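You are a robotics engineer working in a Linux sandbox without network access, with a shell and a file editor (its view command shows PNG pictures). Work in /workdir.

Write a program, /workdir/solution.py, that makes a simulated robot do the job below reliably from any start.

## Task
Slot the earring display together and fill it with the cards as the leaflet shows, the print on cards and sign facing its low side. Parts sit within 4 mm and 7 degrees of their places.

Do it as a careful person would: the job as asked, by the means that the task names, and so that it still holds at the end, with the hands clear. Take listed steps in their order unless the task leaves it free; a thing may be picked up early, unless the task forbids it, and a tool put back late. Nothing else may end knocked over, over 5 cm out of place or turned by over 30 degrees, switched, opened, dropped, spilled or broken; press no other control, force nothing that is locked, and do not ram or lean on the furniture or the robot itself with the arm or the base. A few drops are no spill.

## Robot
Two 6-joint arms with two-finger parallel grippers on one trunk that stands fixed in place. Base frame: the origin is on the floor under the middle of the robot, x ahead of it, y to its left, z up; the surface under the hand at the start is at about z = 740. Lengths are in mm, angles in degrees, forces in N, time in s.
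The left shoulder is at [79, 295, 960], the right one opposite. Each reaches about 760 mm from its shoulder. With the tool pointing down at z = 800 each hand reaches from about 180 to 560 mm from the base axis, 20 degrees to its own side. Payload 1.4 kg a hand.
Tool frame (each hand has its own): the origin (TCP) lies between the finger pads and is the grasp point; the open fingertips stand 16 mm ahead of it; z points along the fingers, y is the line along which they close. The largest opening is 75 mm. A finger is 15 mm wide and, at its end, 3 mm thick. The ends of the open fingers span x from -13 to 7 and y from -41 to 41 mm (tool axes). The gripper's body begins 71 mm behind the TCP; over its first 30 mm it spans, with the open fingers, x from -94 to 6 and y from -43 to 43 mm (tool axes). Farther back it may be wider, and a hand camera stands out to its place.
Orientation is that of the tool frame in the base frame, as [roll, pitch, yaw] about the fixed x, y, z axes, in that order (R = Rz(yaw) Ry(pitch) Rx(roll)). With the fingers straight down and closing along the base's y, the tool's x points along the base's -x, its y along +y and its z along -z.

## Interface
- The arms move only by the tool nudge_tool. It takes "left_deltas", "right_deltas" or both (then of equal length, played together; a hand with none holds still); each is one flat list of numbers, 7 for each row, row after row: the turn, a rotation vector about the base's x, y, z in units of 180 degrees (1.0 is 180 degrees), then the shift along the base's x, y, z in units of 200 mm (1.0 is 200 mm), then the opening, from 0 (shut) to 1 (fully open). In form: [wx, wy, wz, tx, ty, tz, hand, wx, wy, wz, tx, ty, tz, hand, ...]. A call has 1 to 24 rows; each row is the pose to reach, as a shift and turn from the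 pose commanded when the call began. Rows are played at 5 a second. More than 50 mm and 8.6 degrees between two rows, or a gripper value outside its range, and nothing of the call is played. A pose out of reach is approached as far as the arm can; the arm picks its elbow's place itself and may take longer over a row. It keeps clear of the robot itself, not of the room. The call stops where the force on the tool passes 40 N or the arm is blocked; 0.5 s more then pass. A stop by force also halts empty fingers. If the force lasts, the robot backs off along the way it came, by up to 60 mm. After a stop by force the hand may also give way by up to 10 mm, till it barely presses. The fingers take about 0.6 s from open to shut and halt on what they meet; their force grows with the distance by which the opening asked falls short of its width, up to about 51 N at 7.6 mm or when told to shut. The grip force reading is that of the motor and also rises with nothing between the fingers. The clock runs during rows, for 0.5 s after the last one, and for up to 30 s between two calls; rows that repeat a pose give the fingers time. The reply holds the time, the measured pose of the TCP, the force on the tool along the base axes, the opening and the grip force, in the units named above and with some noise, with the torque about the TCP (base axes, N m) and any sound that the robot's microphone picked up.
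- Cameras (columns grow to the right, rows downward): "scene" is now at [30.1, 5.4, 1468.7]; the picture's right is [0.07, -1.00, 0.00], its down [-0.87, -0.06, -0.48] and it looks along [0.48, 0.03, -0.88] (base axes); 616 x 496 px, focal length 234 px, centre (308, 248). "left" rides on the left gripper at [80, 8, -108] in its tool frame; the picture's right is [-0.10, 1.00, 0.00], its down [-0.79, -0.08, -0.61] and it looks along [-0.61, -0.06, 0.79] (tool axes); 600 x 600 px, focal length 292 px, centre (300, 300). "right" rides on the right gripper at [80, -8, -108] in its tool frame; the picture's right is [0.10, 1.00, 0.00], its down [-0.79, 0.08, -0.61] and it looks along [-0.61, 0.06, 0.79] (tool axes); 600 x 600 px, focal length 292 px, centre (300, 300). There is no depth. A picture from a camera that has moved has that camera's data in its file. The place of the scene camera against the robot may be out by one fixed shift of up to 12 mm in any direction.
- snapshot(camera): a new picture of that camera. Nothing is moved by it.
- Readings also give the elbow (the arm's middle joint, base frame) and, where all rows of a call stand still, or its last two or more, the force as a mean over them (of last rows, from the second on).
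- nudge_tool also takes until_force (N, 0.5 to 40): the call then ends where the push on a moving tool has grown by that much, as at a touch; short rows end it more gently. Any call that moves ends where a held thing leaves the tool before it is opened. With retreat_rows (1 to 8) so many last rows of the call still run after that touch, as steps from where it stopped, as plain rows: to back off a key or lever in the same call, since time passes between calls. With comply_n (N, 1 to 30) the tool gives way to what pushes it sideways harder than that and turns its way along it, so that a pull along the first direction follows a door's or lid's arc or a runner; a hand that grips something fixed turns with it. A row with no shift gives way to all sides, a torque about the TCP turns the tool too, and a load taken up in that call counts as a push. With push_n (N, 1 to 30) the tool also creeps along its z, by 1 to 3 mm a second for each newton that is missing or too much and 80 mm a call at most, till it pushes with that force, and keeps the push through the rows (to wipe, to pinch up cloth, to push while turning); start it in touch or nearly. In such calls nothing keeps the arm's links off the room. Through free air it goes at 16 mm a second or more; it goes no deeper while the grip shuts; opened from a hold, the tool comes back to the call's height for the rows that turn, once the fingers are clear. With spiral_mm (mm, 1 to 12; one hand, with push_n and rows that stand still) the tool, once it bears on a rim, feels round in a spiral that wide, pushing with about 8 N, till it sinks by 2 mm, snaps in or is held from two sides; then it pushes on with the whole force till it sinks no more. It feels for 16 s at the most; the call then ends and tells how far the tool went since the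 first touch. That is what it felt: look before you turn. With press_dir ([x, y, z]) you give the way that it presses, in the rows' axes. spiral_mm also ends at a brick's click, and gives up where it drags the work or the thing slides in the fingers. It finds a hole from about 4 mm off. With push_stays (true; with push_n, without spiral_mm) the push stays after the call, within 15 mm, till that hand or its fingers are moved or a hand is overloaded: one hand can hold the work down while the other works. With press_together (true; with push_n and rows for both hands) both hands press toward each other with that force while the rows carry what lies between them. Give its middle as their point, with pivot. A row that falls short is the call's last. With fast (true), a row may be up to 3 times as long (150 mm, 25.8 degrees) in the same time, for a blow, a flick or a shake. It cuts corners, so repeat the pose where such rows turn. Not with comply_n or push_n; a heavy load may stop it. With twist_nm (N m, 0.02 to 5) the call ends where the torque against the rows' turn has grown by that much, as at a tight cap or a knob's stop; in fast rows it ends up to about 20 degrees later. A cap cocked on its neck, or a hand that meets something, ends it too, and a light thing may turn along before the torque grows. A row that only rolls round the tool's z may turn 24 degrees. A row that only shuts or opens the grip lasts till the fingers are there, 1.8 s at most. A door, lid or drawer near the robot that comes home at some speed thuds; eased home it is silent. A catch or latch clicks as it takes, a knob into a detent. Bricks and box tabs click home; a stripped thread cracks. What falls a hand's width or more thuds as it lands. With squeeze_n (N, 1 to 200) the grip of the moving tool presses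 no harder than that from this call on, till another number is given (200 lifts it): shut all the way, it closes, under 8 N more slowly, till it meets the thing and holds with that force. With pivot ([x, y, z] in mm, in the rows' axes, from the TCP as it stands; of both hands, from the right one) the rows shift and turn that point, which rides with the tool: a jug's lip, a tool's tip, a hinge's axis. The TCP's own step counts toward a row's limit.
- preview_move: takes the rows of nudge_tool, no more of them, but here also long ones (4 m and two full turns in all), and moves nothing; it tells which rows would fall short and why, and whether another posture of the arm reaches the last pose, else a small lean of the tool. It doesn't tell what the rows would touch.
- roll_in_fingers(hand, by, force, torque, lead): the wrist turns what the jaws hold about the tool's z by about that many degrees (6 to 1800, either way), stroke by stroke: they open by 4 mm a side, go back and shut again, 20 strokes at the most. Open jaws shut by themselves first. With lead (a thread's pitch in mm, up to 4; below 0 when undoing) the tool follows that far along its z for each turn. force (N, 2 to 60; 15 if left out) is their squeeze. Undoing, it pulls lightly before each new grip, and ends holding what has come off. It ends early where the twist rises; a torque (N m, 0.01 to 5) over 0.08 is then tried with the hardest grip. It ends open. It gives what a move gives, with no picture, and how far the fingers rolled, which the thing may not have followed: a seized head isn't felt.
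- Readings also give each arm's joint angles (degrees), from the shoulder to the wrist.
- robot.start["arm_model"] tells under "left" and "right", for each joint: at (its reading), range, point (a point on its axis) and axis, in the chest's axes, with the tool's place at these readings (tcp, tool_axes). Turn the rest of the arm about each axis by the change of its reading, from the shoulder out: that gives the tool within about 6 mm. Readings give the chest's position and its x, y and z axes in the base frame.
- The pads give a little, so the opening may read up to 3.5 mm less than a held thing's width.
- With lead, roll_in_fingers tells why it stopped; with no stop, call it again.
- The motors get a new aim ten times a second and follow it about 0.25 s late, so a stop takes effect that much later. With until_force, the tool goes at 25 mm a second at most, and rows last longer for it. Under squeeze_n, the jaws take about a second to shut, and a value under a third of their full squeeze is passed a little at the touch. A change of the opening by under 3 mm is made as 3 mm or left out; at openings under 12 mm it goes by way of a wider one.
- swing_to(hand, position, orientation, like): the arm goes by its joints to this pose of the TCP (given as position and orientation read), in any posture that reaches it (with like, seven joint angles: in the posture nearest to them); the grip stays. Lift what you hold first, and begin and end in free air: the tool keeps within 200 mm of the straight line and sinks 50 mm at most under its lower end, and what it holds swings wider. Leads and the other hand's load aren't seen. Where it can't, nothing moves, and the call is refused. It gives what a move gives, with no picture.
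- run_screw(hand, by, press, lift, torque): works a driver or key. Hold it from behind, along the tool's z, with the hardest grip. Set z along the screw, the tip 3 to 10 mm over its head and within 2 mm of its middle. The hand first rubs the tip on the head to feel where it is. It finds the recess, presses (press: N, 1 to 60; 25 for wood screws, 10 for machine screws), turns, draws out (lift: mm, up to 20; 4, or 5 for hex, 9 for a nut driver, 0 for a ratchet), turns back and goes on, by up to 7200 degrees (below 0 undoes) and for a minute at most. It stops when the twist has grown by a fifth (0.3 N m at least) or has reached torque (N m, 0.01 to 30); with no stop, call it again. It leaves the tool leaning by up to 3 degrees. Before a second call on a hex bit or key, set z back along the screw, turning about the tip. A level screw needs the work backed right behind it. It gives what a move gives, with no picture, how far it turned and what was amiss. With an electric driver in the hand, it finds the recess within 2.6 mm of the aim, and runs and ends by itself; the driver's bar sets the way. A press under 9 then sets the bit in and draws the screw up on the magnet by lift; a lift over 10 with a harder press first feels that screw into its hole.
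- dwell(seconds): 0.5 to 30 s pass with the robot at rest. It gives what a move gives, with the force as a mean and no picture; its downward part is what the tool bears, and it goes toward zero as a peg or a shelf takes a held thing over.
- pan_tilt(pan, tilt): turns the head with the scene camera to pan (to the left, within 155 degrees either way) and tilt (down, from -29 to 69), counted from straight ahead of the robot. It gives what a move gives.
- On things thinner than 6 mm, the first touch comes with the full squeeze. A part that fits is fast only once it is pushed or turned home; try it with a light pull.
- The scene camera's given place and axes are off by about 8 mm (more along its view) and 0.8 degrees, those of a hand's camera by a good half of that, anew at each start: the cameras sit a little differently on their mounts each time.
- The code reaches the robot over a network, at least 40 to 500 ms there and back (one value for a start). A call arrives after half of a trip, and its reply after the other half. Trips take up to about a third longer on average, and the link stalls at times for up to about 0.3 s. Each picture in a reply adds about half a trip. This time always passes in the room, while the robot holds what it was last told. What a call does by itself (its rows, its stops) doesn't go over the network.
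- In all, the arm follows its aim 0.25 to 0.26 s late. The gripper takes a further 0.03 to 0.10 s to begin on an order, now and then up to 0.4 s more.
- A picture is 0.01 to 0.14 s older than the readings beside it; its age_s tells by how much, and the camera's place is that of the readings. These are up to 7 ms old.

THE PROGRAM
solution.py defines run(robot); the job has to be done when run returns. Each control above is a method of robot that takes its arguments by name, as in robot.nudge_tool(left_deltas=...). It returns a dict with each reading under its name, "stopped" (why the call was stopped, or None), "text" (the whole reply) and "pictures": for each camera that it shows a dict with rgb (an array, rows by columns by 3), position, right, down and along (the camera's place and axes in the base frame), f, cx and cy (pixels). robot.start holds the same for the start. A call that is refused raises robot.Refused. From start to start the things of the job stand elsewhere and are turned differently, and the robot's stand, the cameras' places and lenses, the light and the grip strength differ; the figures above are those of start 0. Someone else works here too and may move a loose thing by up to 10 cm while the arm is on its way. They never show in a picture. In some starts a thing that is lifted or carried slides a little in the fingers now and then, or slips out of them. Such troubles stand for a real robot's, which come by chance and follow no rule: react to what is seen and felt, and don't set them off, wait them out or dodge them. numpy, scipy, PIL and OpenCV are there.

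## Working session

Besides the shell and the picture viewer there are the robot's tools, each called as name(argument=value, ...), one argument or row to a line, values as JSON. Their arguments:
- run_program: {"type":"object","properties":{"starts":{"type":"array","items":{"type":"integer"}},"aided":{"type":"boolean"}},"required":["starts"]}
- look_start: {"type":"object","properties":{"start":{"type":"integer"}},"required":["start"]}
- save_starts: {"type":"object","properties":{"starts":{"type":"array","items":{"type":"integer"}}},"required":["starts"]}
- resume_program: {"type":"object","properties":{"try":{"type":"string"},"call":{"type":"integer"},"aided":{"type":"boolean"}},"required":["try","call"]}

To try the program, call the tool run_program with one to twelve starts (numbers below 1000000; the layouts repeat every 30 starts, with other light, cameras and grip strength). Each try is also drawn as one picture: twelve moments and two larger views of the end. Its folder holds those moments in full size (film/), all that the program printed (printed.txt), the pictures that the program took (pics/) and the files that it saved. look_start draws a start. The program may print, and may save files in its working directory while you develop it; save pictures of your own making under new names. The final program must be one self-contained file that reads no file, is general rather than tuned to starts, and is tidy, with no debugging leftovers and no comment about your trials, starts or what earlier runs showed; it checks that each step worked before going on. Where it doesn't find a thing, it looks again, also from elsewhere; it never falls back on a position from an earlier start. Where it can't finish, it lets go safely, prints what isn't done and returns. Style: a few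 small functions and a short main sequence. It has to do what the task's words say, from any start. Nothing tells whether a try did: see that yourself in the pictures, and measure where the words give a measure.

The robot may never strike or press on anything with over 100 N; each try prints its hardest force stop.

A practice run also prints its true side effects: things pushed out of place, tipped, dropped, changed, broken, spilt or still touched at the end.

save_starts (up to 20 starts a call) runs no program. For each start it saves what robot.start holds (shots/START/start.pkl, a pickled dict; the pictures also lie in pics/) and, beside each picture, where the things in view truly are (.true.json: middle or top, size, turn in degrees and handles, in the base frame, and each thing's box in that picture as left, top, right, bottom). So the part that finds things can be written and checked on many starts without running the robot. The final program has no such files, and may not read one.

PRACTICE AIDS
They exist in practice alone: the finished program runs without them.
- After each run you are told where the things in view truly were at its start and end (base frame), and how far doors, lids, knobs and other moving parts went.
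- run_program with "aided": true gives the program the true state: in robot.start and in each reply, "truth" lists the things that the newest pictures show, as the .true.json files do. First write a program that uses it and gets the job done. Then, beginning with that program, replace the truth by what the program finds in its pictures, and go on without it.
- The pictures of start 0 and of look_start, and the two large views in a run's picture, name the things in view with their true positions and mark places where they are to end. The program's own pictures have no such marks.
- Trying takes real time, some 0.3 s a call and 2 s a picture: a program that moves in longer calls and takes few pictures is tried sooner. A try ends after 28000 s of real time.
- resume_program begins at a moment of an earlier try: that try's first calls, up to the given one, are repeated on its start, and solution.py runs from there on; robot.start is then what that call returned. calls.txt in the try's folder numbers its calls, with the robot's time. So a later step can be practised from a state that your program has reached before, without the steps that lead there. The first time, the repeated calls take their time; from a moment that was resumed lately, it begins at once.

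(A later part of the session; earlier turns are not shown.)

```bash
cd /workdir && cat src/p7_handling.py
```

```text
# ---------------------------------------------------------------- taking and setting in parts

def grips(spots, tilts, frames=(np.eye(4),)):
    """Tool poses on a board's faces, tilted in its plane, each with how unhandy it is."""
    return [(cost + abs(tilt) / 20 + abs(frame[2, 1]) * 5, frame @ pose(x, 0, z, rz=flip) @ pose(ry=180 - tilt * np.cos(flip * RAD)))
            for frame in frames for x, z, cost in spots for tilt in tilts for flip in (0, 180)]


# how a part is held: the grips; the fingers' gap, open and shut; their force; how far they bear down on what it lies on
Handle = namedtuple("Handle", "grips opening width force sink", defaults=(200, 0))
HANDLES = {
    SIDE: Handle(grips([(22, 88, 0), (25, 95, 0.5), (15, 82, 0.5), (32, 86, 0.5)], (25, 32, 39, 46, 53))
                 + grips([(62, 168, 9), (-8, 58, 9), (-52, 31, 9)], (0, -20, 20, -40, 40)), 20, 6),
    RAIL: Handle(grips([(x, z, abs(x) / 25 + z - 20) for x in (0, -30, 30, -60, 60) for z in (20, 23)],
                       (0, -15, 15, -28, 28, -40, 40))
                 + grips([(x, 13, 7 + abs(x) / 25) for x in (0, -50, 50)], (0, -25, 25),
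                         [pose(z=7.5 + abs(lean) / 6, rx=lean) for lean in (-27, -20, -12, 12, 20, 27)]), 32, 18),
    CARD: Handle(grips([(0, 59, 0)], (0, -10, 10, -20, 20, -30, 30, -38, 38)), 16, 1.5),
    SIGN: Handle(grips([(x, 42, abs(x) / 25) for x in (0, -25, 25, -50, 50)], (0, -12, 12, -24, 24, -36, 36, -48, 48)), 16, 3),
    BASE: Handle(grips([(x, 29, abs(x) / 40) for x in (0, -40, 40)], (0, -20, 20, -35, 35),
                       [pose(112, rz=90), pose(-112, rz=-90)]), 22, 12.5)}
Plan = namedtuple("Plan", "arm grip cost spare goal merit", defaults=(None, 0))
# how a part goes in: how deep, with what force; and along and across its slot, the play and the height of the rim
Joint = namedtuple("Joint", "depth force play rims")
JOINTS = {SIDE: Joint(14.5, 11, (0.9, 0.8), (14.5, 14.5)), RAIL: Joint(10.5, 7, (1.5, 0.8), (4, 7)),
          CARD: Joint(10, 5, (0.9, 0.9), (10, 10)), SIGN: Joint(14, 5, (12, 0.8), (14, 14))}
# where to try a part next that has not gone in, along and across its slot
NUDGES = [(0, 0), (0, 0), (0, 0.8), (0, -0.8), (1.0, 0), (-1.0, 0)]
DOWN = np.array([0, 0, -1.0])


class Seat:
    """Where a part of some shape belongs: on one thing or across two."""

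    def __init__(self, shape, bearers, place):
        self.shape, self.bearers, self.place, self.mends = shape, bearers, place, 0
        self.depth, self.force, self.play, self.rims = map(np.array, JOINTS[shape])
        self.parent = bearers[0] if len(bearers) == 1 else bearers[0].parent
        self.anchors = list({self.parent.bearer, *bearers})
        self.span = min(shape.size[0] / 2, 100)

    @property
    def pose(self):
        if len(self.bearers) == 1:
            return self.parent.pose @ self.place
        a, b = ((side.pose @ self.place)[:3, 3] for side in self.bearers)
        along = unit(b - a)
        across = unit(np.cross(self.parent.pose[:3, 2], along))
        middle = (a + b) / 2
        if self.shape is SIGN:
            middle = middle - along * moved(inv(self.parent.pose), middle)[0] / 2
        return np.r_[np.c_[along, across, np.cross(along, across), middle], [(0, 0, 0, 1)]]

    def goals(self):
        return [self.pose @ pose(rz=turn) for turn in ((0, 180) if self.shape is RAIL else (0,))]

    def offset(self, part):
        return unpose(inv(self.pose) @ part.pose)

    def ends(self, part):
        """The two ends of a part's foot, and how far each is off its place, in the seat's axes."""
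        feet = np.array([(-self.span, 0, 0), (self.span, 0, 0)])
        ends, places = moved(part.pose, feet), moved(self.pose, feet)
        if self.shape is RAIL:
            places = np.array([(side.pose @ self.place)[:3, 3] for side in self.bearers])
        return ends, (ends - places) @ self.pose[:3, :3]

    def height(self, part):
        """How far the higher end of a part is from being home."""
        return self.ends(part)[1][:, 2].max()

    def entered(self, part):
        """Is a part in its slot, if perhaps not quite home?"""
        return abs(self.height(part)) < (4.4 if self.shape in (RAIL, SIGN) else 2.2) and abs(self.offset(part)[1]) < 4

    def holds(self, part):
        """Does a part sit right? An end that pressing does not keep down may stand a little higher."""
        high = min(2.2 + 0.7 * self.mends, 4.4)
        return abs(self.height(part)) < high and (abs(self.offset(part)) < (2.8, 2.5, 2.8, 6, 3, 3)).all()

    def easing(self, part, play, force):
        """Light pushes that slide the ends of a part off the rims that they are caught on; none if they are not."""
        ends, offs = self.ends(part)
        caught = (offs[:, 2:] > self.rims - 2) & (abs(offs[:, :2]) > play * self.play)
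        if not caught.any():
            return []
        worst = np.argmax(abs(offs[:, 0]) * caught[:, 0])
        shares = caught / np.maximum(caught.sum(0), 1)
        shares[:, 0] = caught[:, 0] & (np.arange(2) == worst)
        sideways = -force * (np.sign(offs[:, :2]) * shares) @ self.pose[:3, :2].T
        return [(ends[caught.any(1)].mean(0), 2.5 * DOWN), *zip(ends, sideways)]


def reach(arm, tool):
    """How many degrees the joints have to spare at a tool pose and a little over it."""
    spare = arm.leeway(arm.joints(tool))
    return spare if spare < 0 else min(spare, arm.leeway(arm.joints(raised(tool, 28))), 12)


def settled(grip):
    """A grip once it has shut: leaning fingers roll a part square to themselves."""
    face = grip[abs(grip[:3, 1]).argmax(), :3]
    axis = np.array([face[2], 0, -face[0]]) * np.sign(face[1])
    return grip @ pose(0, 0, 13.5, *unit(axis) * np.arcsin(norm(axis)) / RAD) @ pose(z=-13.5)


def aimed(plan, goal):
    """A plan carried on to a goal; a stretched arm is not steady there."""
    tool = goal @ settled(plan.grip)
    spare = min(plan.spare, reach(plan.arm, tool))
    if spare < 0.5:
        return plan._replace(merit=-99)
    return plan._replace(goal=goal, merit=spare / 2 - plan.cost - max(66 - plan.arm.joints(tool)[2], 0) / 8)


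class Handling(Survey):
    """Takes parts from where they are to their seats."""

    def __init__(self, robot):
        super().__init__(robot)
        for part in [self.base, self.sign] + self.sides + self.rails + self.cards:
            part.handle = HANDLES[part.shape]
        self.misses = []

    def stance(self, part):
        """The pose by which a part is taken; one that stands in its place rights itself in the fingers."""
        return part.pose if part.parent is self.floor else level(part.pose)

    def takings(self, part, shift=np.eye(4)):
        """The arms and grips that reach a part, or would after a shift; those that have just missed count as unhandy."""
        if part.parent in self.arms:
            return [Plan(part.parent, inv(part.seat), 0, 12)]
        plans = [Plan(arm, grip, cost + 3 * sum(grip is miss for _, miss in self.misses), reach(arm, shift @ self.stance(part) @ grip))
                 for arm in self.arms if not arm.held for cost, grip in part.handle.grips]
        return [plan for plan in plans if plan.spare > 0.5]

    def bare_way(self, arm, part, place, tool):
        """The way of the open hand from a part at a place out to free air, and the room on it."""
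        solids = moved(place, part.shape.solids) if part is not self.base else NOTHING
        clear = self.clearance(arm, [part], solids, alone=True)
        return self.way_out(arm, clear, tool, jaws(part.handle.opening))

    def laden_way(self, arm, part, place, tool):
        """The way of the hand with a part from over a place out to free air, and the room on it."""
        hand = np.concatenate([jaws(part.handle.width), moved(inv(tool) @ place, part.shape.solids)])
        return self.way_out(arm, self.clearance(arm, [part], alone=True), tool, hand, 20)

    def plan(self, part, goals, near=None, takings=None):
        """The best way of holding a part on its way to one of these poses, or where it is near a point; or None."""
        here, best = self.stance(part), None
        options = [aimed(plan, goal) for plan in takings or self.takings(part) for goal in goals]
        if near is not None:
            options = [plan._replace(merit=plan.merit - norm((here @ plan.grip)[:2, 3] - near[:2]) / 8) for plan in options]
        for plan in sorted((plan for plan in options if plan.merit > -99), key=lambda plan: -plan.merit):
            room, need = 8, max(best.merit - plan.merit, 0) if best else 0
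            for way in (self.bare_way, self.laden_way)[:1 if near is not None else 2]:
                for place, grip in ((plan.goal, settled(plan.grip)), (here, plan.grip))[:1 if part.parent in self.arms else 2]:
                    if room > need:
                        room = min(room, way(plan.arm, part, place, place @ grip)[1])
            if room > need:
                best = plan._replace(merit=plan.merit + room)
        return best

    def merit(self, part, seat):
        plan = self.plan(part, seat.goals())
        return plan.merit if plan else -99

    def withdraw(self, arm, part):
        """Open the fingers and take them away from a part."""
        arm.grip(part.handle.opening)
        way = self.bare_way(arm, part, part.pose, arm.pose)[0]
        arm.follow(way[1:] if way else [arm.joints(raised(arm.pose, height)) for height in (10, 25, 40)], pace=16)
        arm.claim = NOTHING

    def pinch(self, arm, part, place, grip, over):
        """From a shift over a part's place, put the fingers round it and shut them; False if it is not between them."""
        handle, goal = part.handle, raised(place, -part.handle.sink) @ grip
        arm.hover(pose(*over) @ place, grip, (1.5, 1.0, 2.5, 1, 1, 1), up=over)
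        arm.pull(goal)
        if (arm.pose - place @ grip)[:3, 3] @ unit(over) > (0 if handle.sink else 1.5):
            arm.pull(goal)
        off = unpose(inv(arm.pose) @ part.pose @ grip) * (1, 0, 1, 0, 1, 0)
        arm.grip(0, handle.force)
        self.touch(part.bearer, 4)
        if not max(handle.width - 2.5, SHUT) < arm.opening < handle.width + 1.5:
            return False
        part.put(arm, pose(*off) @ inv(settled(grip)), (1.3 + 8 * abs(grip[2, 1])) * PINCHED)
        arm.held, self.misses = part, []
        return True

    def close_on(self, part, plan):
        """Go to a part and take hold of it; False if it is not there."""
        arm, grip, bearer = plan.arm, plan.grip, part.bearer
        self.misses.append((part.handle, grip))
        way = self.bare_way(arm, part, self.stance(part), self.stance(part) @ grip)[0]
        if way is None:
            return False
        arm.grip(part.handle.opening)
        self.travel(arm, way[-1], way)
        if not self.confirm(arm, bearer):
            return False
        way = self.bare_way(arm, part, self.stance(part), self.stance(part) @ grip)[0] or way
        if len(way) > 4:
            arm.follow(way[:2:-1], pace=16)
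            if not self.confirm(arm, bearer):
                return False
        place = pose(*0.6 * ((part.pose - self.stance(part)) @ grip)[:3, 3]) @ self.stance(part)
        if not self.pinch(arm, part, place, grip, (arm.tool(way[2]) - arm.tool(way[0]))[:3, 3]):
            self.withdraw(arm, part)
        return arm.held is part

    def lift(self, arm, part):
        rise = [arm.joints(raised(arm.pose, height)) for height in (4, 10)]
        arm.follow(rise + (self.laden_way(arm, part, part.pose, arm.pose)[0] or []), pace=12)

    def take(self, part, goals):
        """Lift a part so that it can go to one of these poses; gives the arm and that pose."""
        for _ in range(4):
            plan = self.plan(part, goals())
            if plan is None:
                raise Trouble(f"the {part.name} is out of reach")
            arm = plan.arm
            if not arm.held and self.close_on(part, plan):
                self.seats.pop(part, None)
                self.lift(arm, part)
            if arm.held:
                return arm, plan.goal
        raise Trouble(f"the {part.name} could not be taken")

    def carry(self, arm, part, goal):
        """Bring a held part to the free air by a pose; gives the way on from there."""
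        tool = goal @ inv(part.seat)
        way = self.laden_way(arm, part, goal, tool)[0] or [arm.joints(raised(tool, rise)) for rise in (20, 26)]
        if arm.leeway(way[1]) < -2:
            raise Trouble(f"the place of the {part.name} is out of reach")
        self.travel(arm, way[-1], way)
        arm.claim = arm.body(way[0], arm.hand)
        part.doubt(3 * PINCHED)
        return way[:0:-1]

    def release(self, arm, part, parent):
        arm.relax()
        if parent is self.table:
            part.put(parent, self.lying(part.pose), ROUGH)
        else:
            part.put(parent, inv(parent.pose) @ part.pose, 1.5 * SLOTTED[part.shape])
        arm.held = None
        self.withdraw(arm, part)

    def inspect(self, arm, part):
        """See from both hands how a part stands on the display or to it; False if either is not made out."""
        self.touch(self.base, 0.7)
        part.doubt(self.slack(part))
        found = [self.look(view) for view in [self.view(eye) for eye in (self.other(arm), arm)]]
        return all(max(shares[thing] or 0 for shares in found) > 0.33 for thing in (part, self.base))

    def behold(self, arm, part, seat, elsewhere=False):
        """Bring the other hand to where it sees a part at its seat, and inspect it."""
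        eye = self.other(arm)
        for attempt in range(4):
            self.watch(eye, part, seat.anchors, elsewhere or attempt > 0)
            if self.inspect(arm, part):
                return
            part.doubt(5 * self.slack(part))
            before = self.base.pose
            if self.locate(self.view(eye), self.base) and norm((self.base.pose - before)[:3, 3]) > 10:
                raise Trouble("the display has been moved")
        if part.shape in (CARD, SIGN) and part is not arm.held:
            self.drop(part)
        raise Trouble(f"the {part.name} cannot be made out")

    def bear(self, arm, part, pushes, sink=0.0):
        """Push on a part, ease off, and see what came of it."""
        arm.press(*pushes, sink=sink)
        arm.press((arm.pose[:3, 3], DOWN))
        self.inspect(arm, part)

    def press_home(self, arm, part, seat, point):
        """Ease a part into its slot and press on a point of it, ever harder, until it is seen to be home."""
        eases, presses, play = [1.5, 2.7, 3.9, 3.9], [1, 1.7, 2.3, 2.3], 1
        while presses and abs(seat.ends(part)[1][:, 1]).max() < 6 and abs(seat.offset(part)[0]) < 6:
            if eases and seat.easing(part, play, 0):
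                self.bear(arm, part, seat.easing(part, play, eases.pop(0)))
            elif seat.easing(part, 1.3, 0) or (play < 1 and seat.offset(part)[2] > seat.depth - 2):
                break
            else:
                pushes = self.steadying(part, seat) + [(point, seat.force * presses.pop(0) * DOWN)]
                self.bear(arm, part, pushes, sink=max(seat.offset(part)[2], 0))
                play = 0.5
                if seat.height(part) < 1.6:
                    break

    def lean(self):
        """How far the two sides lean along the base, on average."""
        return np.mean([(inv(self.base.pose) @ side.pose)[0, 2] for side in self.sides]) / RAD

    def steadying(self, part, seat):
        """The push along a rail that keeps the sides from leaning towards its high end as that is pressed down."""
        heights = seat.ends(part)[1][:, 2]
        if part.shape is not RAIL or np.ptp(heights) < 1.5 or heights.min() > 1.5:
            return []
        high = np.sign(heights[1] - heights[0])
        force = min(250 / (part.pose - self.base.pose)[2, 3], 6.5) * np.clip(1 + high * self.lean() / 0.8, 0, 1.3)
        return [(part.pose[:3, 3], 2 * DOWN - high * force * self.base.pose[:3, 0])]

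    def square(self, arm, rail):
        """Push the sides upright by the held top rail, keeping it down meanwhile."""
        for attempt in range(5):
            lean, point = self.lean(), rail.pose[:3, 3]
            if abs(lean) < 0.5:
                return
            for side in self.sides:
                side.doubt((0, 0, 0, 1, 0, 0))
            force = min(3 + 2 * abs(lean) + 1.3 * attempt, 10)
            self.bear(arm, rail, [(point, 14 * DOWN), (point, -np.sign(lean) * force * self.base.pose[:3, 0])])

    def centre(self, arm, seat):
        """Slide the held sign along its notches to the middle."""
        for _ in range(6):
            off = seat.offset(self.sign)[0]
            if abs(off) < 1.2:
                return
            arm.pull(pose(*-off * seat.pose[:3, 0]) @ raised(arm.pose, -0.5), pace=3)
            self.inspect(arm, self.sign)

    def lift_out(self, arm, part, seat):
        arm.relax()
        arm.follow([arm.joints(raised(arm.pose, rise)) for rise in np.linspace(2, seat.depth + 14 - seat.offset(part)[2], 5)], pace=10)
        part.doubt(3 * PINCHED)

    def insert(self, arm, part, seat):
        """Lower a held part at its seat until it goes in, and press it home."""
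        for attempt, nudge in enumerate(NUDGES):
            self.behold(arm, part, seat, elsewhere=attempt > 0)
            arm.hover(raised(seat.pose, seat.depth + 6), inv(part.seat), 3)
            self.inspect(arm, part)
            aim = seat.pose @ pose(*nudge)
            arm.hover(raised(aim, seat.depth + 4.5), inv(part.seat), (0.7, 0.6, 3, 1.0, 0.6, 1.5), seat.span)
            arm.pull(raised(aim, seat.depth - 8) @ inv(part.seat), pace=3)
            self.inspect(arm, part)
            self.press_home(arm, part, seat, part.pose[:3, 3])
            if seat.entered(part):
                return
            self.lift_out(arm, part, seat)
        raise Trouble(f"the {part.name} does not go in")

    def fit_in(self, part, seat):
        arm, goal = self.take(part, seat.goals)
        if goal[:3, 0] @ seat.pose[:3, 0] < 0:
            part.turn(pose(rz=180))
        way = self.carry(arm, part, seat.pose)
        if not self.inspect(arm, part):
            self.behold(arm, part, seat)
        arm.follow(way, pace=16)
        self.insert(arm, part, seat)
        self.seats[part] = seat
        self.leave(arm, part)
        self.mend()

    def leave(self, arm, part):
        """Let go of a part that has been set in."""
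        if part is self.rails[0]:
            self.square(arm, part)
        if part is self.sign:
            self.centre(arm, self.seats[part])
        self.release(arm, part, self.seats[part].parent)
        self.inspect(arm, part)

    def reseat(self, part):
        """Press a part home again, by itself or by what stands on it; or else take it out and set it in anew."""
        seat, load = self.seats[part], [other for other in self.seats if part in self.seats[other].bearers]
        high = moved(part.pose, np.clip(-100 * seat.offset(part)[4], -seat.span, seat.span) * np.eye(3)[0])
        plans = [(plan.merit + other.shape.size[1] ** 0.5, other, plan)
                 for other in [part] + load if (plan := self.plan(other, [level(other.pose)], high))]
        if not plans:
            raise Trouble(f"the {part.name} does not sit right and is out of reach")
        _, handle, plan = max(plans, key=lambda p: p[0])
        if self.close_on(handle, plan):
            arm = plan.arm
            self.behold(arm, part, seat)
            if seat.height(part) > 1.6:
                self.press_home(arm, part, seat, arm.pose[:3, 3])
            seat.mends += 1
            if not (load or seat.holds(part) or part.shape in (RAIL, SIGN) and seat.entered(part)):
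                del self.seats[part]
                self.lift_out(arm, part, seat)
                self.insert(arm, part, seat)
                self.seats[part] = seat
            self.leave(arm, handle)

    def mend(self):
        """See to it that all parts that have been set in sit right."""
        for _ in range(6):
            faulty = [part for part, seat in self.seats.items() if not seat.holds(part)]
            if not faulty:
                return
            self.behold(self.right, faulty[0], self.seats[faulty[0]], elsewhere=True)
            if not self.seats[faulty[0]].holds(faulty[0]):
                self.reseat(faulty[0])
        raise Trouble(f"the {faulty[0].name} does not sit right")
```

```bash
cd /workdir && cat src/p8_rescue.py src/p4_arm.py
```

```text
# ---------------------------------------------------------------- parts that slip out of the fingers

def rims(spots, leans):
    """Tool poses on a board's faces at points (x, z, outward angle) of its rim, leaning out of its plane."""
    return [(2 + abs(tilt) / 20 + abs(lean) / 6, pose(x, 0, z, ry=angle + tilt) @ pose(rx=lean) @ pose(z=2 + abs(lean) / 4, rz=flip) @ pose(ry=180))
            for x, z, angle in spots for tilt in (0, -25, 25, -50, 50) for lean in leans for flip in (0, 180)]


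def across(spots, depth, faces=(90, -90)):
    """Tool poses at points (x, z, angle) of a lying board that close in its plane, their tips some way behind its middle."""
    return [(4 + abs(tilt) / 8, pose(x, 0, z, ry=angle) @ pose(rx=face) @ pose(z=abs(tilt) / 10 - depth, rz=flip) @ pose(ry=tilt) @ pose(z=16, ry=180))
            for x, z, angle in spots for face in faces for tilt in (0, -12, 12, -24, 24) for flip in (0, 180)]


LEANS = (0, -18, 18, -36, 36)
# a card that lies print up is taken by its studs; print down it rests on them, and is held very lightly by its edges
STUDS = Handle(across([(0, 28.7, 90)], -0.75, [90]), 36, 27, 5, 2.5)
EDGES = Handle(across([(0, z, 90) for z in (29, 17, 41)], 1.5, [-90]), 52, 42, 2, 1)
HOLDS = {CARD: [Handle(rims([(0, 58, 0), (0, 0, 180)] + [(x * 21, z, x * 90) for x in (-1, 1) for z in (9, 49)], LEANS), 14, 1.5), STUDS, EDGES],
         SIGN: [Handle(rims([(x, z, a) for x in (0, -50, 50) for z, a in ((44, 0), (0, 180))] + [(108, 22, 90), (-108, 22, -90)], LEANS), 16, 3),
                Handle(across([(x, 22, 0) for x in (0, -35, 35, -70, 70)], 1.5), 56, 44, 8, 2.5)],
         SIDE: [Handle(rims([(x, 0, 180) for x in (-30, 20)] + [(70, z, 90) for z in (30, 80, 140)] + [(-70, 18, -90), (-24, 66, -45), (20, 96, -45), (54, 140, -90)], LEANS), 20, 6),
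                Handle(across([(-24, 33, 0)], 3), 75, 66, 200, 2), Handle(across([(42, 80, 90)], 3), 68, 56, 200, 2),
                Handle(across([(62, 115, 90), (62, 145, 90)], 3), 30, 16, 200, 2)],
         RAIL: [Handle([(cost + 1, turn @ grip) for turn in MARKS[RAIL].turns for cost, grip in HANDLES[RAIL].grips], 32, 18)]}


def middle(part):
    return part.solids.mean((0, 1))


def mismatch(these, those):
    """How far the worst corner of some solids is from all corners of others."""
    return norm(these.reshape(-1, 1, 3) - those.reshape(-1, 3), axis=2).min(1).max()


class Rescue(Handling):
    """Finds a part that has fallen, and gets it back into a good grip."""

    def __init__(self, robot):
        super().__init__(robot)
        self.goals, self.oriented, self.lost = [], True, []

    def orient(self, view, part):
        """Count a part the way round that its mark shows."""
        if not self.oriented:
            mark, solids = MARKS[part.shape], np.concatenate([self.screens(view.camera), part.solids])
            contrasts = [contrast(view, moved(part.pose @ turn, mark.lines), solids) for turn in mark.turns]
            scores = [0 if c is None else c / mark.least - 1 for c in contrasts]
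            part.turn(mark.turns[np.argmax(scores)])
            self.oriented = bool(max(scores) > 0.2)

    def find_fallen(self, part):
        """Look from the head and from the hands until two views agree on how a part lies."""
        self.things = [thing for thing in self.things if thing is not part]
        near, guesses, clues, fitted = middle(part), [raised(part.pose, -drop) for drop in range(0, 60, 4)], [], False
        ground, around = (grown(self.free, -9) > 0) & (CELLS[..., 0] > 150), grown(self.free, 30) > 0
        alike = np.concatenate([NOTHING] + [thing.solids for thing in self.things if thing.colour == part.colour])

        def allowed(points):
            return (norm((points - near)[:, :2], axis=1) < 280) & around[cell_of(points)] & (points[:, 2] < TABLE_Z + 215)
        part.put(self.floor, pose(z=TABLE_Z - near[2] + 30) @ inv(self.floor.pose) @ part.pose, ROUGHLY)
        for attempt in range(9):
            eye = sorted(self.arms, key=lambda arm: norm(arm.shoulder[:3, 3] - middle(part)))[attempt % 3 == 0]
            if attempt:
                self.watch(eye, part, elsewhere=True)
            view = self.view(eye) if attempt else self.overview(0)
            self.look(view)
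            clues.append(Clue(view, part.colour, self.screens(view.camera), alike, ground))
            place = likeliest(clues, part.shape, guesses + [part.pose], allowed, self.random)
            if place is None:
                continue
            agreed = fitted and mismatch(moved(place, part.shape.solids), part.solids) < 8 + part.shape.size.max() / 15
            if agreed:
                part.doubt(ROUGHLY / 4)
            else:
                part.put(self.floor, inv(self.floor.pose) @ place, ROUGHLY)
                self.oriented = part.shape not in MARKS
            fitted = attempt > 0 and (fit(view, part, np.concatenate([self.screens(view.camera), part.solids])) or 0) > 0.42
            if fitted:
                self.orient(view, part)
                if agreed:
                    return self.things.append(part)
        raise Trouble(f"the {part.name} has fallen out of sight")

    def confirm(self, arm, thing):
        if thing.parent is not self.floor:
            return super().confirm(arm, thing)
        self.look(self.view(arm))
        return True

    def take_up(self, part):
        """Lift a fallen part by the best hold that it offers."""
        options = []
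        for part.handle in [HANDLES[part.shape]] * self.oriented + HOLDS[part.shape]:
            if plan := self.plan(part, [part.pose], middle(part)):
                options.append((plan.merit - 3 * sum(handle is part.handle for handle, _ in self.misses), plan, part.handle))
        if not options:
            raise Trouble(f"the {part.name} has fallen out of reach")
        _, plan, part.handle = max(options, key=lambda option: option[0])
        if not self.close_on(part, plan):
            raise Trouble(f"the {part.name} could not be picked up")
        self.lift(plan.arm, part)

    def postures(self, arm, low, high):
        """Random joint angles that hold a part with its middle in a box, each with the part's place."""
        part = arm.held
        for spot, turn in zip(self.random.uniform(low, high, (6000, 3)), Rotation.random(6000, self.random)):
            place = pose(*spot, *turn.as_rotvec(degrees=True)) @ pose(*-part.shape.solids.mean((0, 1)))
            q = arm.joints(place @ inv(part.seat))
            if arm.leeway(q) > 10:
                yield q, place

    def meetings(self, arm):
        """The postures in the free air between the arms."""
        clear, hand = self.clearance(arm, alone=True), arm.hand
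        return [(q, place) for q, place in self.postures(arm, (280, -120, 900), (450, 120, 1080)) if clear(q, hand) > FREE + 10]

    def lay_down(self, arm):
        """Lay what a hand holds on a free spot of the table, as flat as it can."""
        part, clear, places = arm.held, self.clearance(arm, alone=True), []
        for _, place in self.postures(arm, (200, -450, 790), (560, 450, 810)):
            place = raised(place, self.table.pose[2, 3] + 3 - moved(place, part.shape.solids)[..., 2].min())
            solids, q = moved(place, part.shape.solids), arm.joints(place @ inv(part.seat))
            if self.free[cell_of(solids)].all() and arm.leeway(q) > 3 and clear(q, jaws(part.handle.opening)) > 2:
                places.append((min(gap(solids, self.solids()), 30) - solids[..., 2].mean(), place))
        if not places:
            raise Trouble(f"there is no room to lay the {part.name} down")
        goal = max(places, key=lambda p: p[0])[1]
        arm.follow(self.carry(arm, part, goal), pace=16)
        arm.pull(raised(goal, -2) @ inv(part.seat), pace=4)
        self.release(arm, part, self.floor)

    def show(self, arm, part):
        """Hold a part up to the other hand's camera, till it is clear how it sits in the fingers."""
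        eye = self.other(arm)
        for _ in range(5):
            normal = np.array([0, -1, 0]) if self.oriented else MARKS[part.shape].normal
            wanted = unit(np.array([-0.2, np.sign(eye.shoulder[1, 3]), 0.5]))

            def handiness(meeting):
                facing = meeting[1][:3, :3] @ normal @ wanted
                return (abs(facing) if self.oriented else facing) - norm(meeting[0] - arm.true_q) / 300
            self.travel(arm, max(self.meetings(arm), key=handiness)[0])
            part.doubt(ROUGHLY)
            self.look(self.view(arm))
            self.watch(eye, part, elsewhere=True, front=None if self.oriented else part.pose[:3, :3] @ normal)
            view = self.view(eye)
            if (self.look(view)[part] or 0) > 0.4:
                self.orient(view, part)
                if self.oriented:
                    return
        raise Trouble(f"the {part.name} cannot be made out")

    def transfer(self, giver, part):
        """The best grip for the other hand on a held part, and the joint angles at which to offer it."""
        taker, hand = self.other(giver), np.concatenate([jaws(HANDLES[part.shape].opening), PALM])
        holding = moved(inv(part.seat), np.concatenate([jaws(giver.opening + 10), PALM]))
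        rooms = [min(distance(moved(grip @ pose(z=-back), hand), holding) for back in (0, 30, 60)) for _, grip in HANDLES[part.shape].grips]
        takings = [Plan(taker, grip, cost - min(room, 20) / 4, 12) for room, (cost, grip) in zip(rooms, HANDLES[part.shape].grips) if room > 5]
        meetings, clear = self.meetings(giver), self.clearance(taker, alone=True)
        while takings:
            grip, best = (self.plan(part, self.goals, takings=takings) or min(takings, key=lambda plan: plan.cost)).grip, (0, None)
            for q, place in meetings:
                ends = [taker.joints(place @ grip @ pose(z=-back)) for back in (0, 70)]
                merit = min(*map(taker.leeway, ends), giver.leeway(q), 25) - norm(q - giver.true_q) / 40
                if merit > best[0] and min(clear(end, hand) for end in ends) > FREE:
                    bodies = taker.body(ends[0], NOTHING), giver.body(q, NOTHING)
                    apart = min(gap(bodies[0][-2:], bodies[1], 60), gap(bodies[0], bodies[1][-2:], 60))
                    best = max(best, (merit - (60 - apart) / 3 if apart > 25 else 0, q), key=lambda b: b[0])
            if best[1] is not None:
                return grip, best[1]
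            takings = [plan for plan in takings if plan.grip is not grip]
        raise Trouble(f"the {part.name} cannot be handed over")

    def hand_over(self, part):
        """Pass a part to the other hand."""
        giver, taker, former = part.parent, self.other(part.parent), part.handle
        self.show(giver, part)
        try:
            part.handle = HANDLES[part.shape]
            grip, offer = self.transfer(giver, part)
            self.travel(giver, offer)
            taker.grip(part.handle.opening)
            self.travel(taker, taker.joints(part.pose @ grip @ pose(z=-70)), stay=True)
            for back in (45, 24):
                part.doubt(ROUGHLY / 4)
                for eye in (giver, taker):
                    self.look(self.view(eye))
                taker.follow([taker.joints(part.pose @ grip @ pose(z=-back))], pace=12)
            self.look(self.view(taker))
            self.pinch(taker, part, part.pose, grip, -20 * (part.pose @ grip)[:3, 2])
        finally:
            if part.parent is giver:
                part.handle = former
        leaving = giver if part.parent is taker else taker
        leaving.held = None
        leaving.grip(max(former.opening, HANDLES[part.shape].opening))
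        leaving.follow([leaving.joints(leaving.pose @ pose(z=-back)) for back in range(10, 71, 15)], pace=12)
        self.travel(leaving, leaving.rest, stay=True)
        part.doubt(3 * PINCHED)

    def regrip(self, part):
        """Get a held part into a grip with which it can go to its goal."""
        for _ in range(4):
            if part.handle is HANDLES[part.shape] and (not self.goals or self.plan(part, self.goals)):
                return
            self.hand_over(part)
        raise Trouble(f"there is no good grip on the {part.name}")

    def take(self, part, goals):
        self.goals = goals()
        if part.parent in self.arms:
            self.regrip(part)
        return super().take(part, goals)

    def retrieve(self, part):
        """Get a fallen part back into a hand; a rail that lies as it did at first is left there."""
        if part.parent is self.floor:
            self.find_fallen(part)
            if part.shape is RAIL and self.oriented and part.pose[2, 2] > 0.99 and middle(part)[2] < TABLE_Z + 13:
                part.handle = HANDLES[RAIL]
                return part.put(self.table, self.lying(part.pose), ROUGH)
            self.take_up(part)
        self.regrip(part)

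    def astray(self):
        """The parts that have fallen or are in a hand, but for those given up."""
        parts = self.sides + self.rails + self.cards + [self.sign]
        return [part for part in parts if part.parent in (self.floor, *self.arms) and part not in self.lost]

    def get_clear(self, arm):
        """Find out what a hand still holds, let go of what is not loose, and rise to free air."""
        part, arm.claim, arm.held = arm.held, NOTHING, None
        arm.play([arm.aim] * 5)
        if part is self.base or part in self.seats:
            self.release(arm, part, self.seats[part].parent if part in self.seats else self.table)
        elif part and arm.opening < SHUT:
            self.drop(part)
        else:
            arm.held = part
        if self.clearance(arm, alone=True)(arm.true_q, arm.hand) < FREE:
            with contextlib.suppress(Stopped):
                arm.follow([arm.joints(raised(arm.pose, rise)) for rise in (5, 15, 30)], pace=12)

    def recover(self):
        """After a mishap: get the hands clear, find all that may have moved, and retrieve what has fallen."""
        for arm in self.arms:
            self.get_clear(arm)
        view = self.overview(0)
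        shares = self.look(view)
        for thing in [self.base, self.stand, self.holder] + self.rails:
            if thing.parent is self.table and (shares.get(thing) or 0) < 0.4 and not self.locate(view, thing):
                self.search(thing)
        for part in self.astray():
            self.retrieve(part)


# ---------------------------------------------------------------- moving an arm

SHUT = 0.3


class Stopped(Trouble):
    """A move that the robot ended early."""


class Arm(Linkage):
    """Moves are given as true joint angles; the aim leads each joint by what its friction holds back."""
    FRICTION = np.array([0.08, 0.6, 0.25, 0.2, 0.15, 0.17])
    STIFFNESS = np.array([80, 80, 80, 10, 10, 10]) * RAD

    def __init__(self, robot, belief, name):
        super().__init__(belief, name, robot.start)
        self.robot, self.held, self.asked, self.claim = robot, None, 75.0, NOTHING
        self.aim, self.bias = self.q.copy(), np.zeros(6)
        self.rest = np.array([55 * np.sign(self.shoulder[1, 3]), -8, 98, 72, 0, 0])

    @property
    def hand(self):
        """The solids that ride on the tool."""
        solids = jaws(self.opening)
        return np.concatenate([solids, moved(self.held.seat, self.held.shape.solids)]) if self.held else solids

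    @property
    def solids(self):
        return self.body(self.true_q, self.hand)

    def play(self, aims, **options):
        for first in range(0, len(aims), 24):
            start, rows = chain(self.shoulder, self.aim)[-1], []
            for self.aim in np.clip(aims[first:first + 24], LOWEST - (0, 0, 7, 0, 0, 0), HIGHEST):
                tool = chain(self.shoulder, self.aim)[-1]
                rows += [*unpose(tool @ inv(start))[3:] / 180, *(tool - start)[:3, 3] / 200, self.asked / 75]
            reply = self.robot.nudge_tool(**{self.name + "_deltas": [float(v) for v in rows]}, **options)
            self.read(pose_read(reply, self.name), reply[self.name + "_gripper_width"])
            self.force = np.array(reply[self.name + "_force"])
            if reply["stopped"] or "out of reach" in reply["text"]:
                self.aim, self.bias = self.q.copy(), np.zeros(6)
                raise Stopped(f"the {self.name} arm was stopped: {reply['stopped'] or 'out of reach'}")
            if self.held and self.opening < SHUT:
                raise Stopped(f"the {self.held.name} has slipped out")

    def steps(self, a, b, size):
        """Joint angles from a to b, so close that no part of the hand goes much farther than size between two."""
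        turn = abs(b - a)[[0, 4, 5]].sum() + abs((b - a)[1:4].sum())
        count = int(max(norm((b - a) * (9, 8, 6, 5, 4, 3)) / size, turn / 8)) + 1
        return [a + (b - a) * (k + 1) / count for k in range(count)]

    def aim_for(self, q):
        return q - self.error(weight_torques(chain(self.shoulder, q))) + self.bias

    def learn(self, short):
        """Lead the joints by what they fell short, as far as that shows at the tool."""
        poses = chain(self.shoulder, self.q)
        effect = np.array([adjoint(inv(poses[-1]) @ M)[:, 3:] @ axis for M, axis in zip(poses, AXES)]) * (1, 1, 1, 3, 3, 3)
        self.bias = np.clip(self.bias + np.linalg.solve(effect @ effect.T + 4 * np.eye(6), effect @ effect.T @ short), -1.5, 1.5)

    def follow(self, way, pace=27.0):
        """Go through these true joint angles in free air."""
        aims, last, lead = [], self.aim, np.clip(self.aim - self.q - self.bias, -self.FRICTION, self.FRICTION)
        for before, q in zip([self.true_q] + way, way):
            lead = np.clip(lead + 8 * (q - before), -self.FRICTION, self.FRICTION)
            aim = self.aim_for(q) + lead
            aims += self.steps(last, aim, pace)
            last = aim
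        if len(aims) > 2:
            aims.insert(-1, (aims[-2] + 2 * aims[-1]) / 3)
        self.play(aims + [last])
        self.learn(0.5 * (way[-1] - self.true_q))
        if norm((self.tool(way[-1]) - self.pose)[:3, 3]) > 25:
            raise Stopped(f"the {self.name} arm fell short")

    def recount(self):
        """Put a large lead down to a slip in the count of the commanded pose."""
        excess = self.bias - np.clip(self.bias, -0.6, 0.6)
        self.aim, self.bias = self.aim - excess, self.bias - excess

    def alight(self, tool, up):
        """Come down to a tool pose with every joint arriving from a fixed side, so that its friction repeats."""
        goal = self.joints(tool)
        down = goal - self.joints(pose(*6 * unit(np.array(up))) @ tool)
        sense = np.where(down < -0.02, -1, 1)
        aim = self.aim_for(goal) + sense * self.FRICTION
        back = aim - down - sense * (2 * self.FRICTION + 0.25)
        self.play(self.steps(self.aim, back, 16) + [back, aim - down, aim - down / 2, aim, aim])
        self.learn(0.85 * (goal - self.true_q))

    def hover(self, goal, grip, tolerance, span=0.0, up=(0, 0, 1)):
        """Bring what is or will be in a grip, out to a span along it, to a pose from which it can sink straight down."""
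        for attempt in range(8):
            self.alight(goal @ grip, up)
            off = abs(unpose(inv(goal) @ self.pose @ inv(grip)))
            off[1] += off[5] * RAD * span
            if (off < np.multiply(tolerance, 1 + attempt / 8)).all():
                return True
        return False

    def pull(self, tool, pace=12.0):
        """Move the aim on by what the tool lacks of a pose, however far it trails."""
        aim = self.aim + self.joints(tool) - self.true_q
        self.play(self.steps(self.aim, aim, pace))

    def press(self, *pushes, sink=0.0):
        """Push with forces on points, each on top of those before it, as from a place that lies deeper by sink."""
        poses, lead, aims = chain(self.root.pose, self.true_q), np.zeros(6), [self.aim]
        slack = self.q + self.bias + self.joints(raised(self.pose, -sink)) - self.true_q
        for point, force in pushes:
            torque = np.array([np.cross(point - M[:3, 3], force) @ M[:3, :3] @ axis for M, axis in zip(poses, AXES)])
            lead = lead + torque / 1000 / self.STIFFNESS
            aims += self.steps(aims[-1], slack + lead + np.clip(lead, -self.FRICTION, self.FRICTION), 12)
        self.play(aims[1:] + aims[-1:])
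        self.belief.fade(self.slack, 1, self.SLACK / 2)

    def relax(self):
        """Stop pressing on whatever the hand touches."""
        self.play(self.steps(self.aim, self.q + self.bias, 12))

    def grip(self, opening, force=200):
        self.asked = opening
        self.play([self.aim] * (3 if force > 50 else 12), squeeze_n=force)
```

```bash
cd /workdir && cat src/p5_bench.py
```

```text
# ---------------------------------------------------------------- the work place

PLATE = np.array([block((-75, 160), (-420, 420), (788, 895))])
SHOULDERS = np.array([block((15, 110), (y - 50, y + 50), (895, 1060)) for y in (-300, 300)])
FREE = 18.0
# how far a thing may shift at a touch: on the table, in the fingers, and in a slot
LYING = np.array([1, 1, 0.003, 0.001, 0.001, 0.4])
PINCHED = np.array([0.6, 0.1, 0.6, 0.2, 0.8, 0.15])
SLID = np.array([8, 0.4, 4, 0.8, 4, 0.6])
ROUGHLY = np.array([2.5, 2.5, 2.5, 5, 5, 5])
SLOTTED = {SIDE: np.array([0.2, 0.15, 0.3, 0.9, 0.2, 0.1]), RAIL: np.array([0.6, 0.2, 0.5, 0.6, 0.25, 0.1]),
           CARD: np.array([0.3, 0.2, 0.3, 1.5, 0.3, 0.4]), SIGN: np.array([0.6, 0.3, 0.3, 1.0, 0.15, 0.15])}


class Bench:
    """The robot, the things that it has found, and the ways between them."""

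    def __init__(self, robot):
        self.robot, self.belief, self.random = robot, Belief(), np.random.default_rng(0)
        self.table = Frame(self.belief, None, pose(z=TABLE_Z), (0, 0, 2, 0.1, 0.1, 0))
        self.floor = Frame(self.belief, self.table, np.eye(4), np.zeros(6))  # what has fallen lies on this, any way round
        self.arms = self.left, self.right = [Arm(robot, self.belief, name) for name in ("left", "right")]
        self.head = Frame(self.belief, None, np.eye(4), (7, 7, 11, 0.6, 0.6, 0.6))
        self.things, self.seats, self.free, self.heights = [], {}, None, np.full(CELLS.shape[:2], TABLE_Z)
        self.margin = 40.0
        for arm in self.arms:
            self.belief.observe(self.table, arm, inv(self.table.pose) @ arm.pose, np.diag([0.06, 0.06, 0.06, 0, 0, 0]))
            fit(View(robot.start["pictures"][arm.name], arm.camera), arm.fingers, NOTHING)

    def other(self, arm):
        return self.right if arm is self.left else self.left

    def solids(self, *without):
        standing = [t.solids for t in self.things if t not in without and t.parent not in self.arms]
        return np.concatenate([PLATE] + standing)

    def clearance(self, arm, without=(), extra=NOTHING, alone=False):
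        """A function that tells how far the arm, at some joint angles with some hand, is from everything."""
        fixed = np.concatenate([self.solids(*without), extra])
        other = np.concatenate([self.other(arm).solids, self.other(arm).claim])

        def clear(q, hand):
            body = arm.body(q, hand)
            points = np.concatenate([body.reshape(-1, 3), body.mean(1)])
            least = min(gap(body, fixed, 50), gap(body[:-1], SHOULDERS, 50), (points[:, 2] - self.heights[cell_of(points)]).min())
            if body[:-2, :, 0].min() < PLATE[..., 0].max() + 60:
                least = min(least, gap(body[:-2], moved(arm.misreading(q), PLATE), 50) - 5)
            return least if alone else min(least, gap(body, other, 75) - 25)
        return clear

    # ---- looking

    def view(self, arm=None):
        """A new picture from a hand or from the head."""
        name = arm.name if arm else "scene"
        picture = self.robot.snapshot(camera=name)["pictures"][name]
        if arm:
            arm.read(arm.skew @ camera_read(picture) @ inv(arm.mount))
        else:
            self.head.local = camera_read(picture)
        return View(picture, arm.camera if arm else self.head)

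    def screens(self, camera, *without):
        bodies = [a.solids[:-3] if a.camera is camera else a.solids for a in self.arms]
        return np.concatenate([self.solids(*without)] + bodies)

    def drop(self, part):
        """Count a part as fallen."""
        self.things.remove(part)
        self.seats.pop(part, None)
        part.put(self.floor, inv(self.floor.pose) @ part.pose, ROUGHLY)

    def slack(self, thing):
        return LYING if thing.parent is self.table else PINCHED if thing.parent in self.arms else SLOTTED.get(thing.shape, LYING)

    def touch(self, bearer, hard=1.0):
        """Allow for a thing, and all that stands on it, having shifted a little."""
        for thing in self.things:
            if thing.bearer is bearer:
                self.belief.fade(thing.index, 1 if thing is bearer else 0.9, self.slack(thing) * (hard if thing is bearer else 1))

    def look(self, view):
        """Fit all things in a picture, the surest and plainest first; gives the share of each that was found."""
        def plain(thing):
            outline = Outline(view, thing.shape, inv(view.camera.pose) @ thing.pose, NOTHING)
            return thing.parent is self.table, len(outline.pixels) * thing.shape.size[1] * (3 if thing.shape is BASE else 1)
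        for arm in self.arms:
            if view.camera is arm.camera and arm.opening > 25 and not arm.held:
                fit(view, arm.fingers, NOTHING, 0.6)
        for thing in self.things:
            if thing.parent is self.table:
                thing.doubt(LYING * (0.2 if thing.shape is BASE else 0.5))
        return {thing: fit(view, thing, self.screens(view.camera), loose=SLID if thing.parent in self.arms else 4 * self.slack(thing))
                for thing in sorted(self.things, key=plain, reverse=True) if thing.colour}

    def haze(self, camera, thing, anchors, solids):
        """How unsure a thing would be against the anchors after a picture from this camera pose."""
        def information(t):
            own = Outline(Lens(), t.shape, inv(camera) @ t.pose, moved(inv(t.pose), solids)).information(0.6)[1]
            back = adjoint(inv(t.pose) @ thing.pose)
            return back.T @ own @ back
        loose = inv(sum(map(information, anchors)) + np.diag([0.3, 0.3, 0.3, 3, 3, 3])) if anchors else np.zeros((6, 6))
        seen = information(thing)
        return inv(inv(np.eye(6) + seen @ loose) @ seen + 0.1 * np.eye(6)).diagonal()

    def viewpoints(self, arm, middle, front, count):
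        """Random joint angles from which the hand's camera sees a point, if need be from a front, clear of everything."""
        clear, hand, found = self.clearance(arm), arm.hand, []
        least = (-180, min(15, (930 - middle[2]) / 4), 170, -30, -28, 14) if self.margin == FREE else (-180, 30, 270, -30, -28, 14)
        for turn, slope, far, roll, across, up in self.random.uniform(least, (180, 75, 380, 30, 28, 36), (3000, 6)):
            sight = pose(*middle, rz=turn) @ pose(ry=90 + slope) @ pose(z=-far, rz=90 + roll)
            q = arm.joints(sight @ pose(rx=-up) @ pose(ry=across) @ inv(arm.camera.seat))
            if arm.leeway(q) > 4 and (front is None or sight[:3, 2] @ front < -0.6) and clear(q, hand) > self.margin + 5:
                found.append(q)
                if len(found) == count:
                    break
        return found

    def watch(self, arm, thing, anchors=(), elsewhere=False, front=None):
        """Take the hand's camera to where it sees a thing well, unless it does already."""
        middle, weights = thing.solids.mean((0, 1)), (1, 1, 1, 0.3, 1, 1)
        solids, now = np.concatenate([self.solids(), self.other(arm).solids]), arm.true_q

        def cost(q):
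            screens = np.concatenate([solids, arm.body(q, arm.hand)[:-3]])
            way = norm(q - now)
            haze = np.sqrt(self.haze(arm.tool(q) @ arm.camera.seat, thing, anchors, screens) @ weights)
            return haze * (1 + way / 500) * (3 if elsewhere and way < 35 else 1) * (0.7 if way == 0 else 1)
        options = self.viewpoints(arm, middle, front, 40) + [now] * (not elsewhere)
        for q in sorted(options, key=cost)[:6]:
            way = [] if q is now else self.route(arm, q)
            if way is not None:
                return self.go(arm, way)
        raise Trouble(f"no way to look at the {thing.name}")

    # ---- moving

    def wander(self, arm, q, towards):
        """Joint angles a random step on: up and in towards the shoulder, or part of the way to others."""
        if self.random.random() < 0.5:
            return q + (towards - q) * self.random.uniform(0, 0.7, 6) + self.random.normal((0, -5, 0, 0, 0, 0), 7)
        tool = arm.tool(q)
        inward = unit((arm.shoulder - tool)[:3, 3] * (1, 1, 0)) * self.random.uniform(-0.1, 1.2)
        return arm.joints(pose(*self.random.uniform(15, 130) * (inward + self.random.normal((0, 0, 1), 0.2))) @ tool)

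    def route(self, arm, goal):
        """Joint angles that lead the arm to a goal clear of everything, by a wide margin if it can; or None."""
        clear, hand = self.clearance(arm), arm.hand
        ends = [(arm.tool(q), clear(q, hand)) for q in (arm.true_q, goal)]

        def passable(q):
            here = arm.tool(q)[:3, 3]
            need = min(margin, *(max(room - 3, min(room - 0.5, 3)) + 0.15 * norm(here - tool[:3, 3]) for tool, room in ends))
            return clear(q, hand) >= need

        def joined(a, b):
            dense = arm.steps(a, b, 16)[::-1]
            return all(map(passable, dense[0::4] + dense[2::4] + dense[1::2]))

        def shortened(way):
            far = next((k for k in range(len(way) - 1, 1, -1) if joined(way[0], way[k])), 1)
            return way[far:] if far == len(way) - 1 else [way[far]] + shortened(way[far:])
        for margin, tries in ((max(self.margin, 32), 150), (self.margin, 900)):
            if joined(arm.true_q, goal):
                return [goal]
            trees = [[arm.true_q]], [[goal]]
            for k in range(tries):
                own, other = trees[k % 2], trees[1 - k % 2]
                branch = own[self.random.integers(len(own))]
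                q = self.wander(arm, branch[-1], other[0][0])
                if arm.leeway(q) > 2 and joined(branch[-1], q):
                    own.append(branch + [q])
                    near = min(other, key=lambda b: norm(b[-1] - q))
                    if joined(q, near[-1]):
                        return shortened(near + own[-1][::-1] if k % 2 else own[-1] + near[::-1])
        return None

    def go(self, arm, way):
        if way:
            arm.recount()
            arm.follow([q for q in way for _ in range(2)][:-1])

    def travel(self, arm, goal, then=(), stay=False):
        """Go to a goal; unless it is to stay, the other arm makes way if it is too near there or at the joint angles that follow."""
        other = self.other(arm)
        crowded = not stay and any(gap(arm.body(q, arm.hand), other.solids, 70) < 25 + FREE for q in [goal, *then])
        way = None if crowded else self.route(arm, goal)
        if way is None and not stay and norm(other.true_q - other.rest) > 10:
            self.go(other, self.route(other, other.rest))
            way = self.route(arm, goal)
        if way is None:
            raise Trouble(f"no free way for the {arm.name} arm")
        self.go(arm, way)

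    def park(self):
        for arm in self.arms:
            if norm(arm.true_q - arm.rest) > 10:
                self.travel(arm, arm.rest)

    def way_out(self, arm, clear, tool, hand, rise=0.0):
        """Joint angles from a tool pose, first risen upright, out to free air; and the least room on that way."""
        inward = unit((arm.shoulder - tool)[:3, 3] * (1, 1, 0))
        best = None, -99.0
        for direction in unit(np.array([(0, 0, 1), (0, 0, 1) - tool[:3, 2], 0.45 * inward + (0, 0, 1), -tool[:3, 2]])):
            way, least = [], 99.0
            for length in range(0, 150, 8):
                way.append(arm.joints(pose(*direction * length) @ raised(tool, rise)))
                room = clear(way[-1], hand)
                least = min(least, arm.leeway(way[-1]), room + max(4 - length / 4, 0))
                if least <= best[1] or least < 0:
                    break
                if room > FREE - length / 16 and length >= 16:
                    best = way, least
                    break
            if best[1] > 5:
                break
        return best
```

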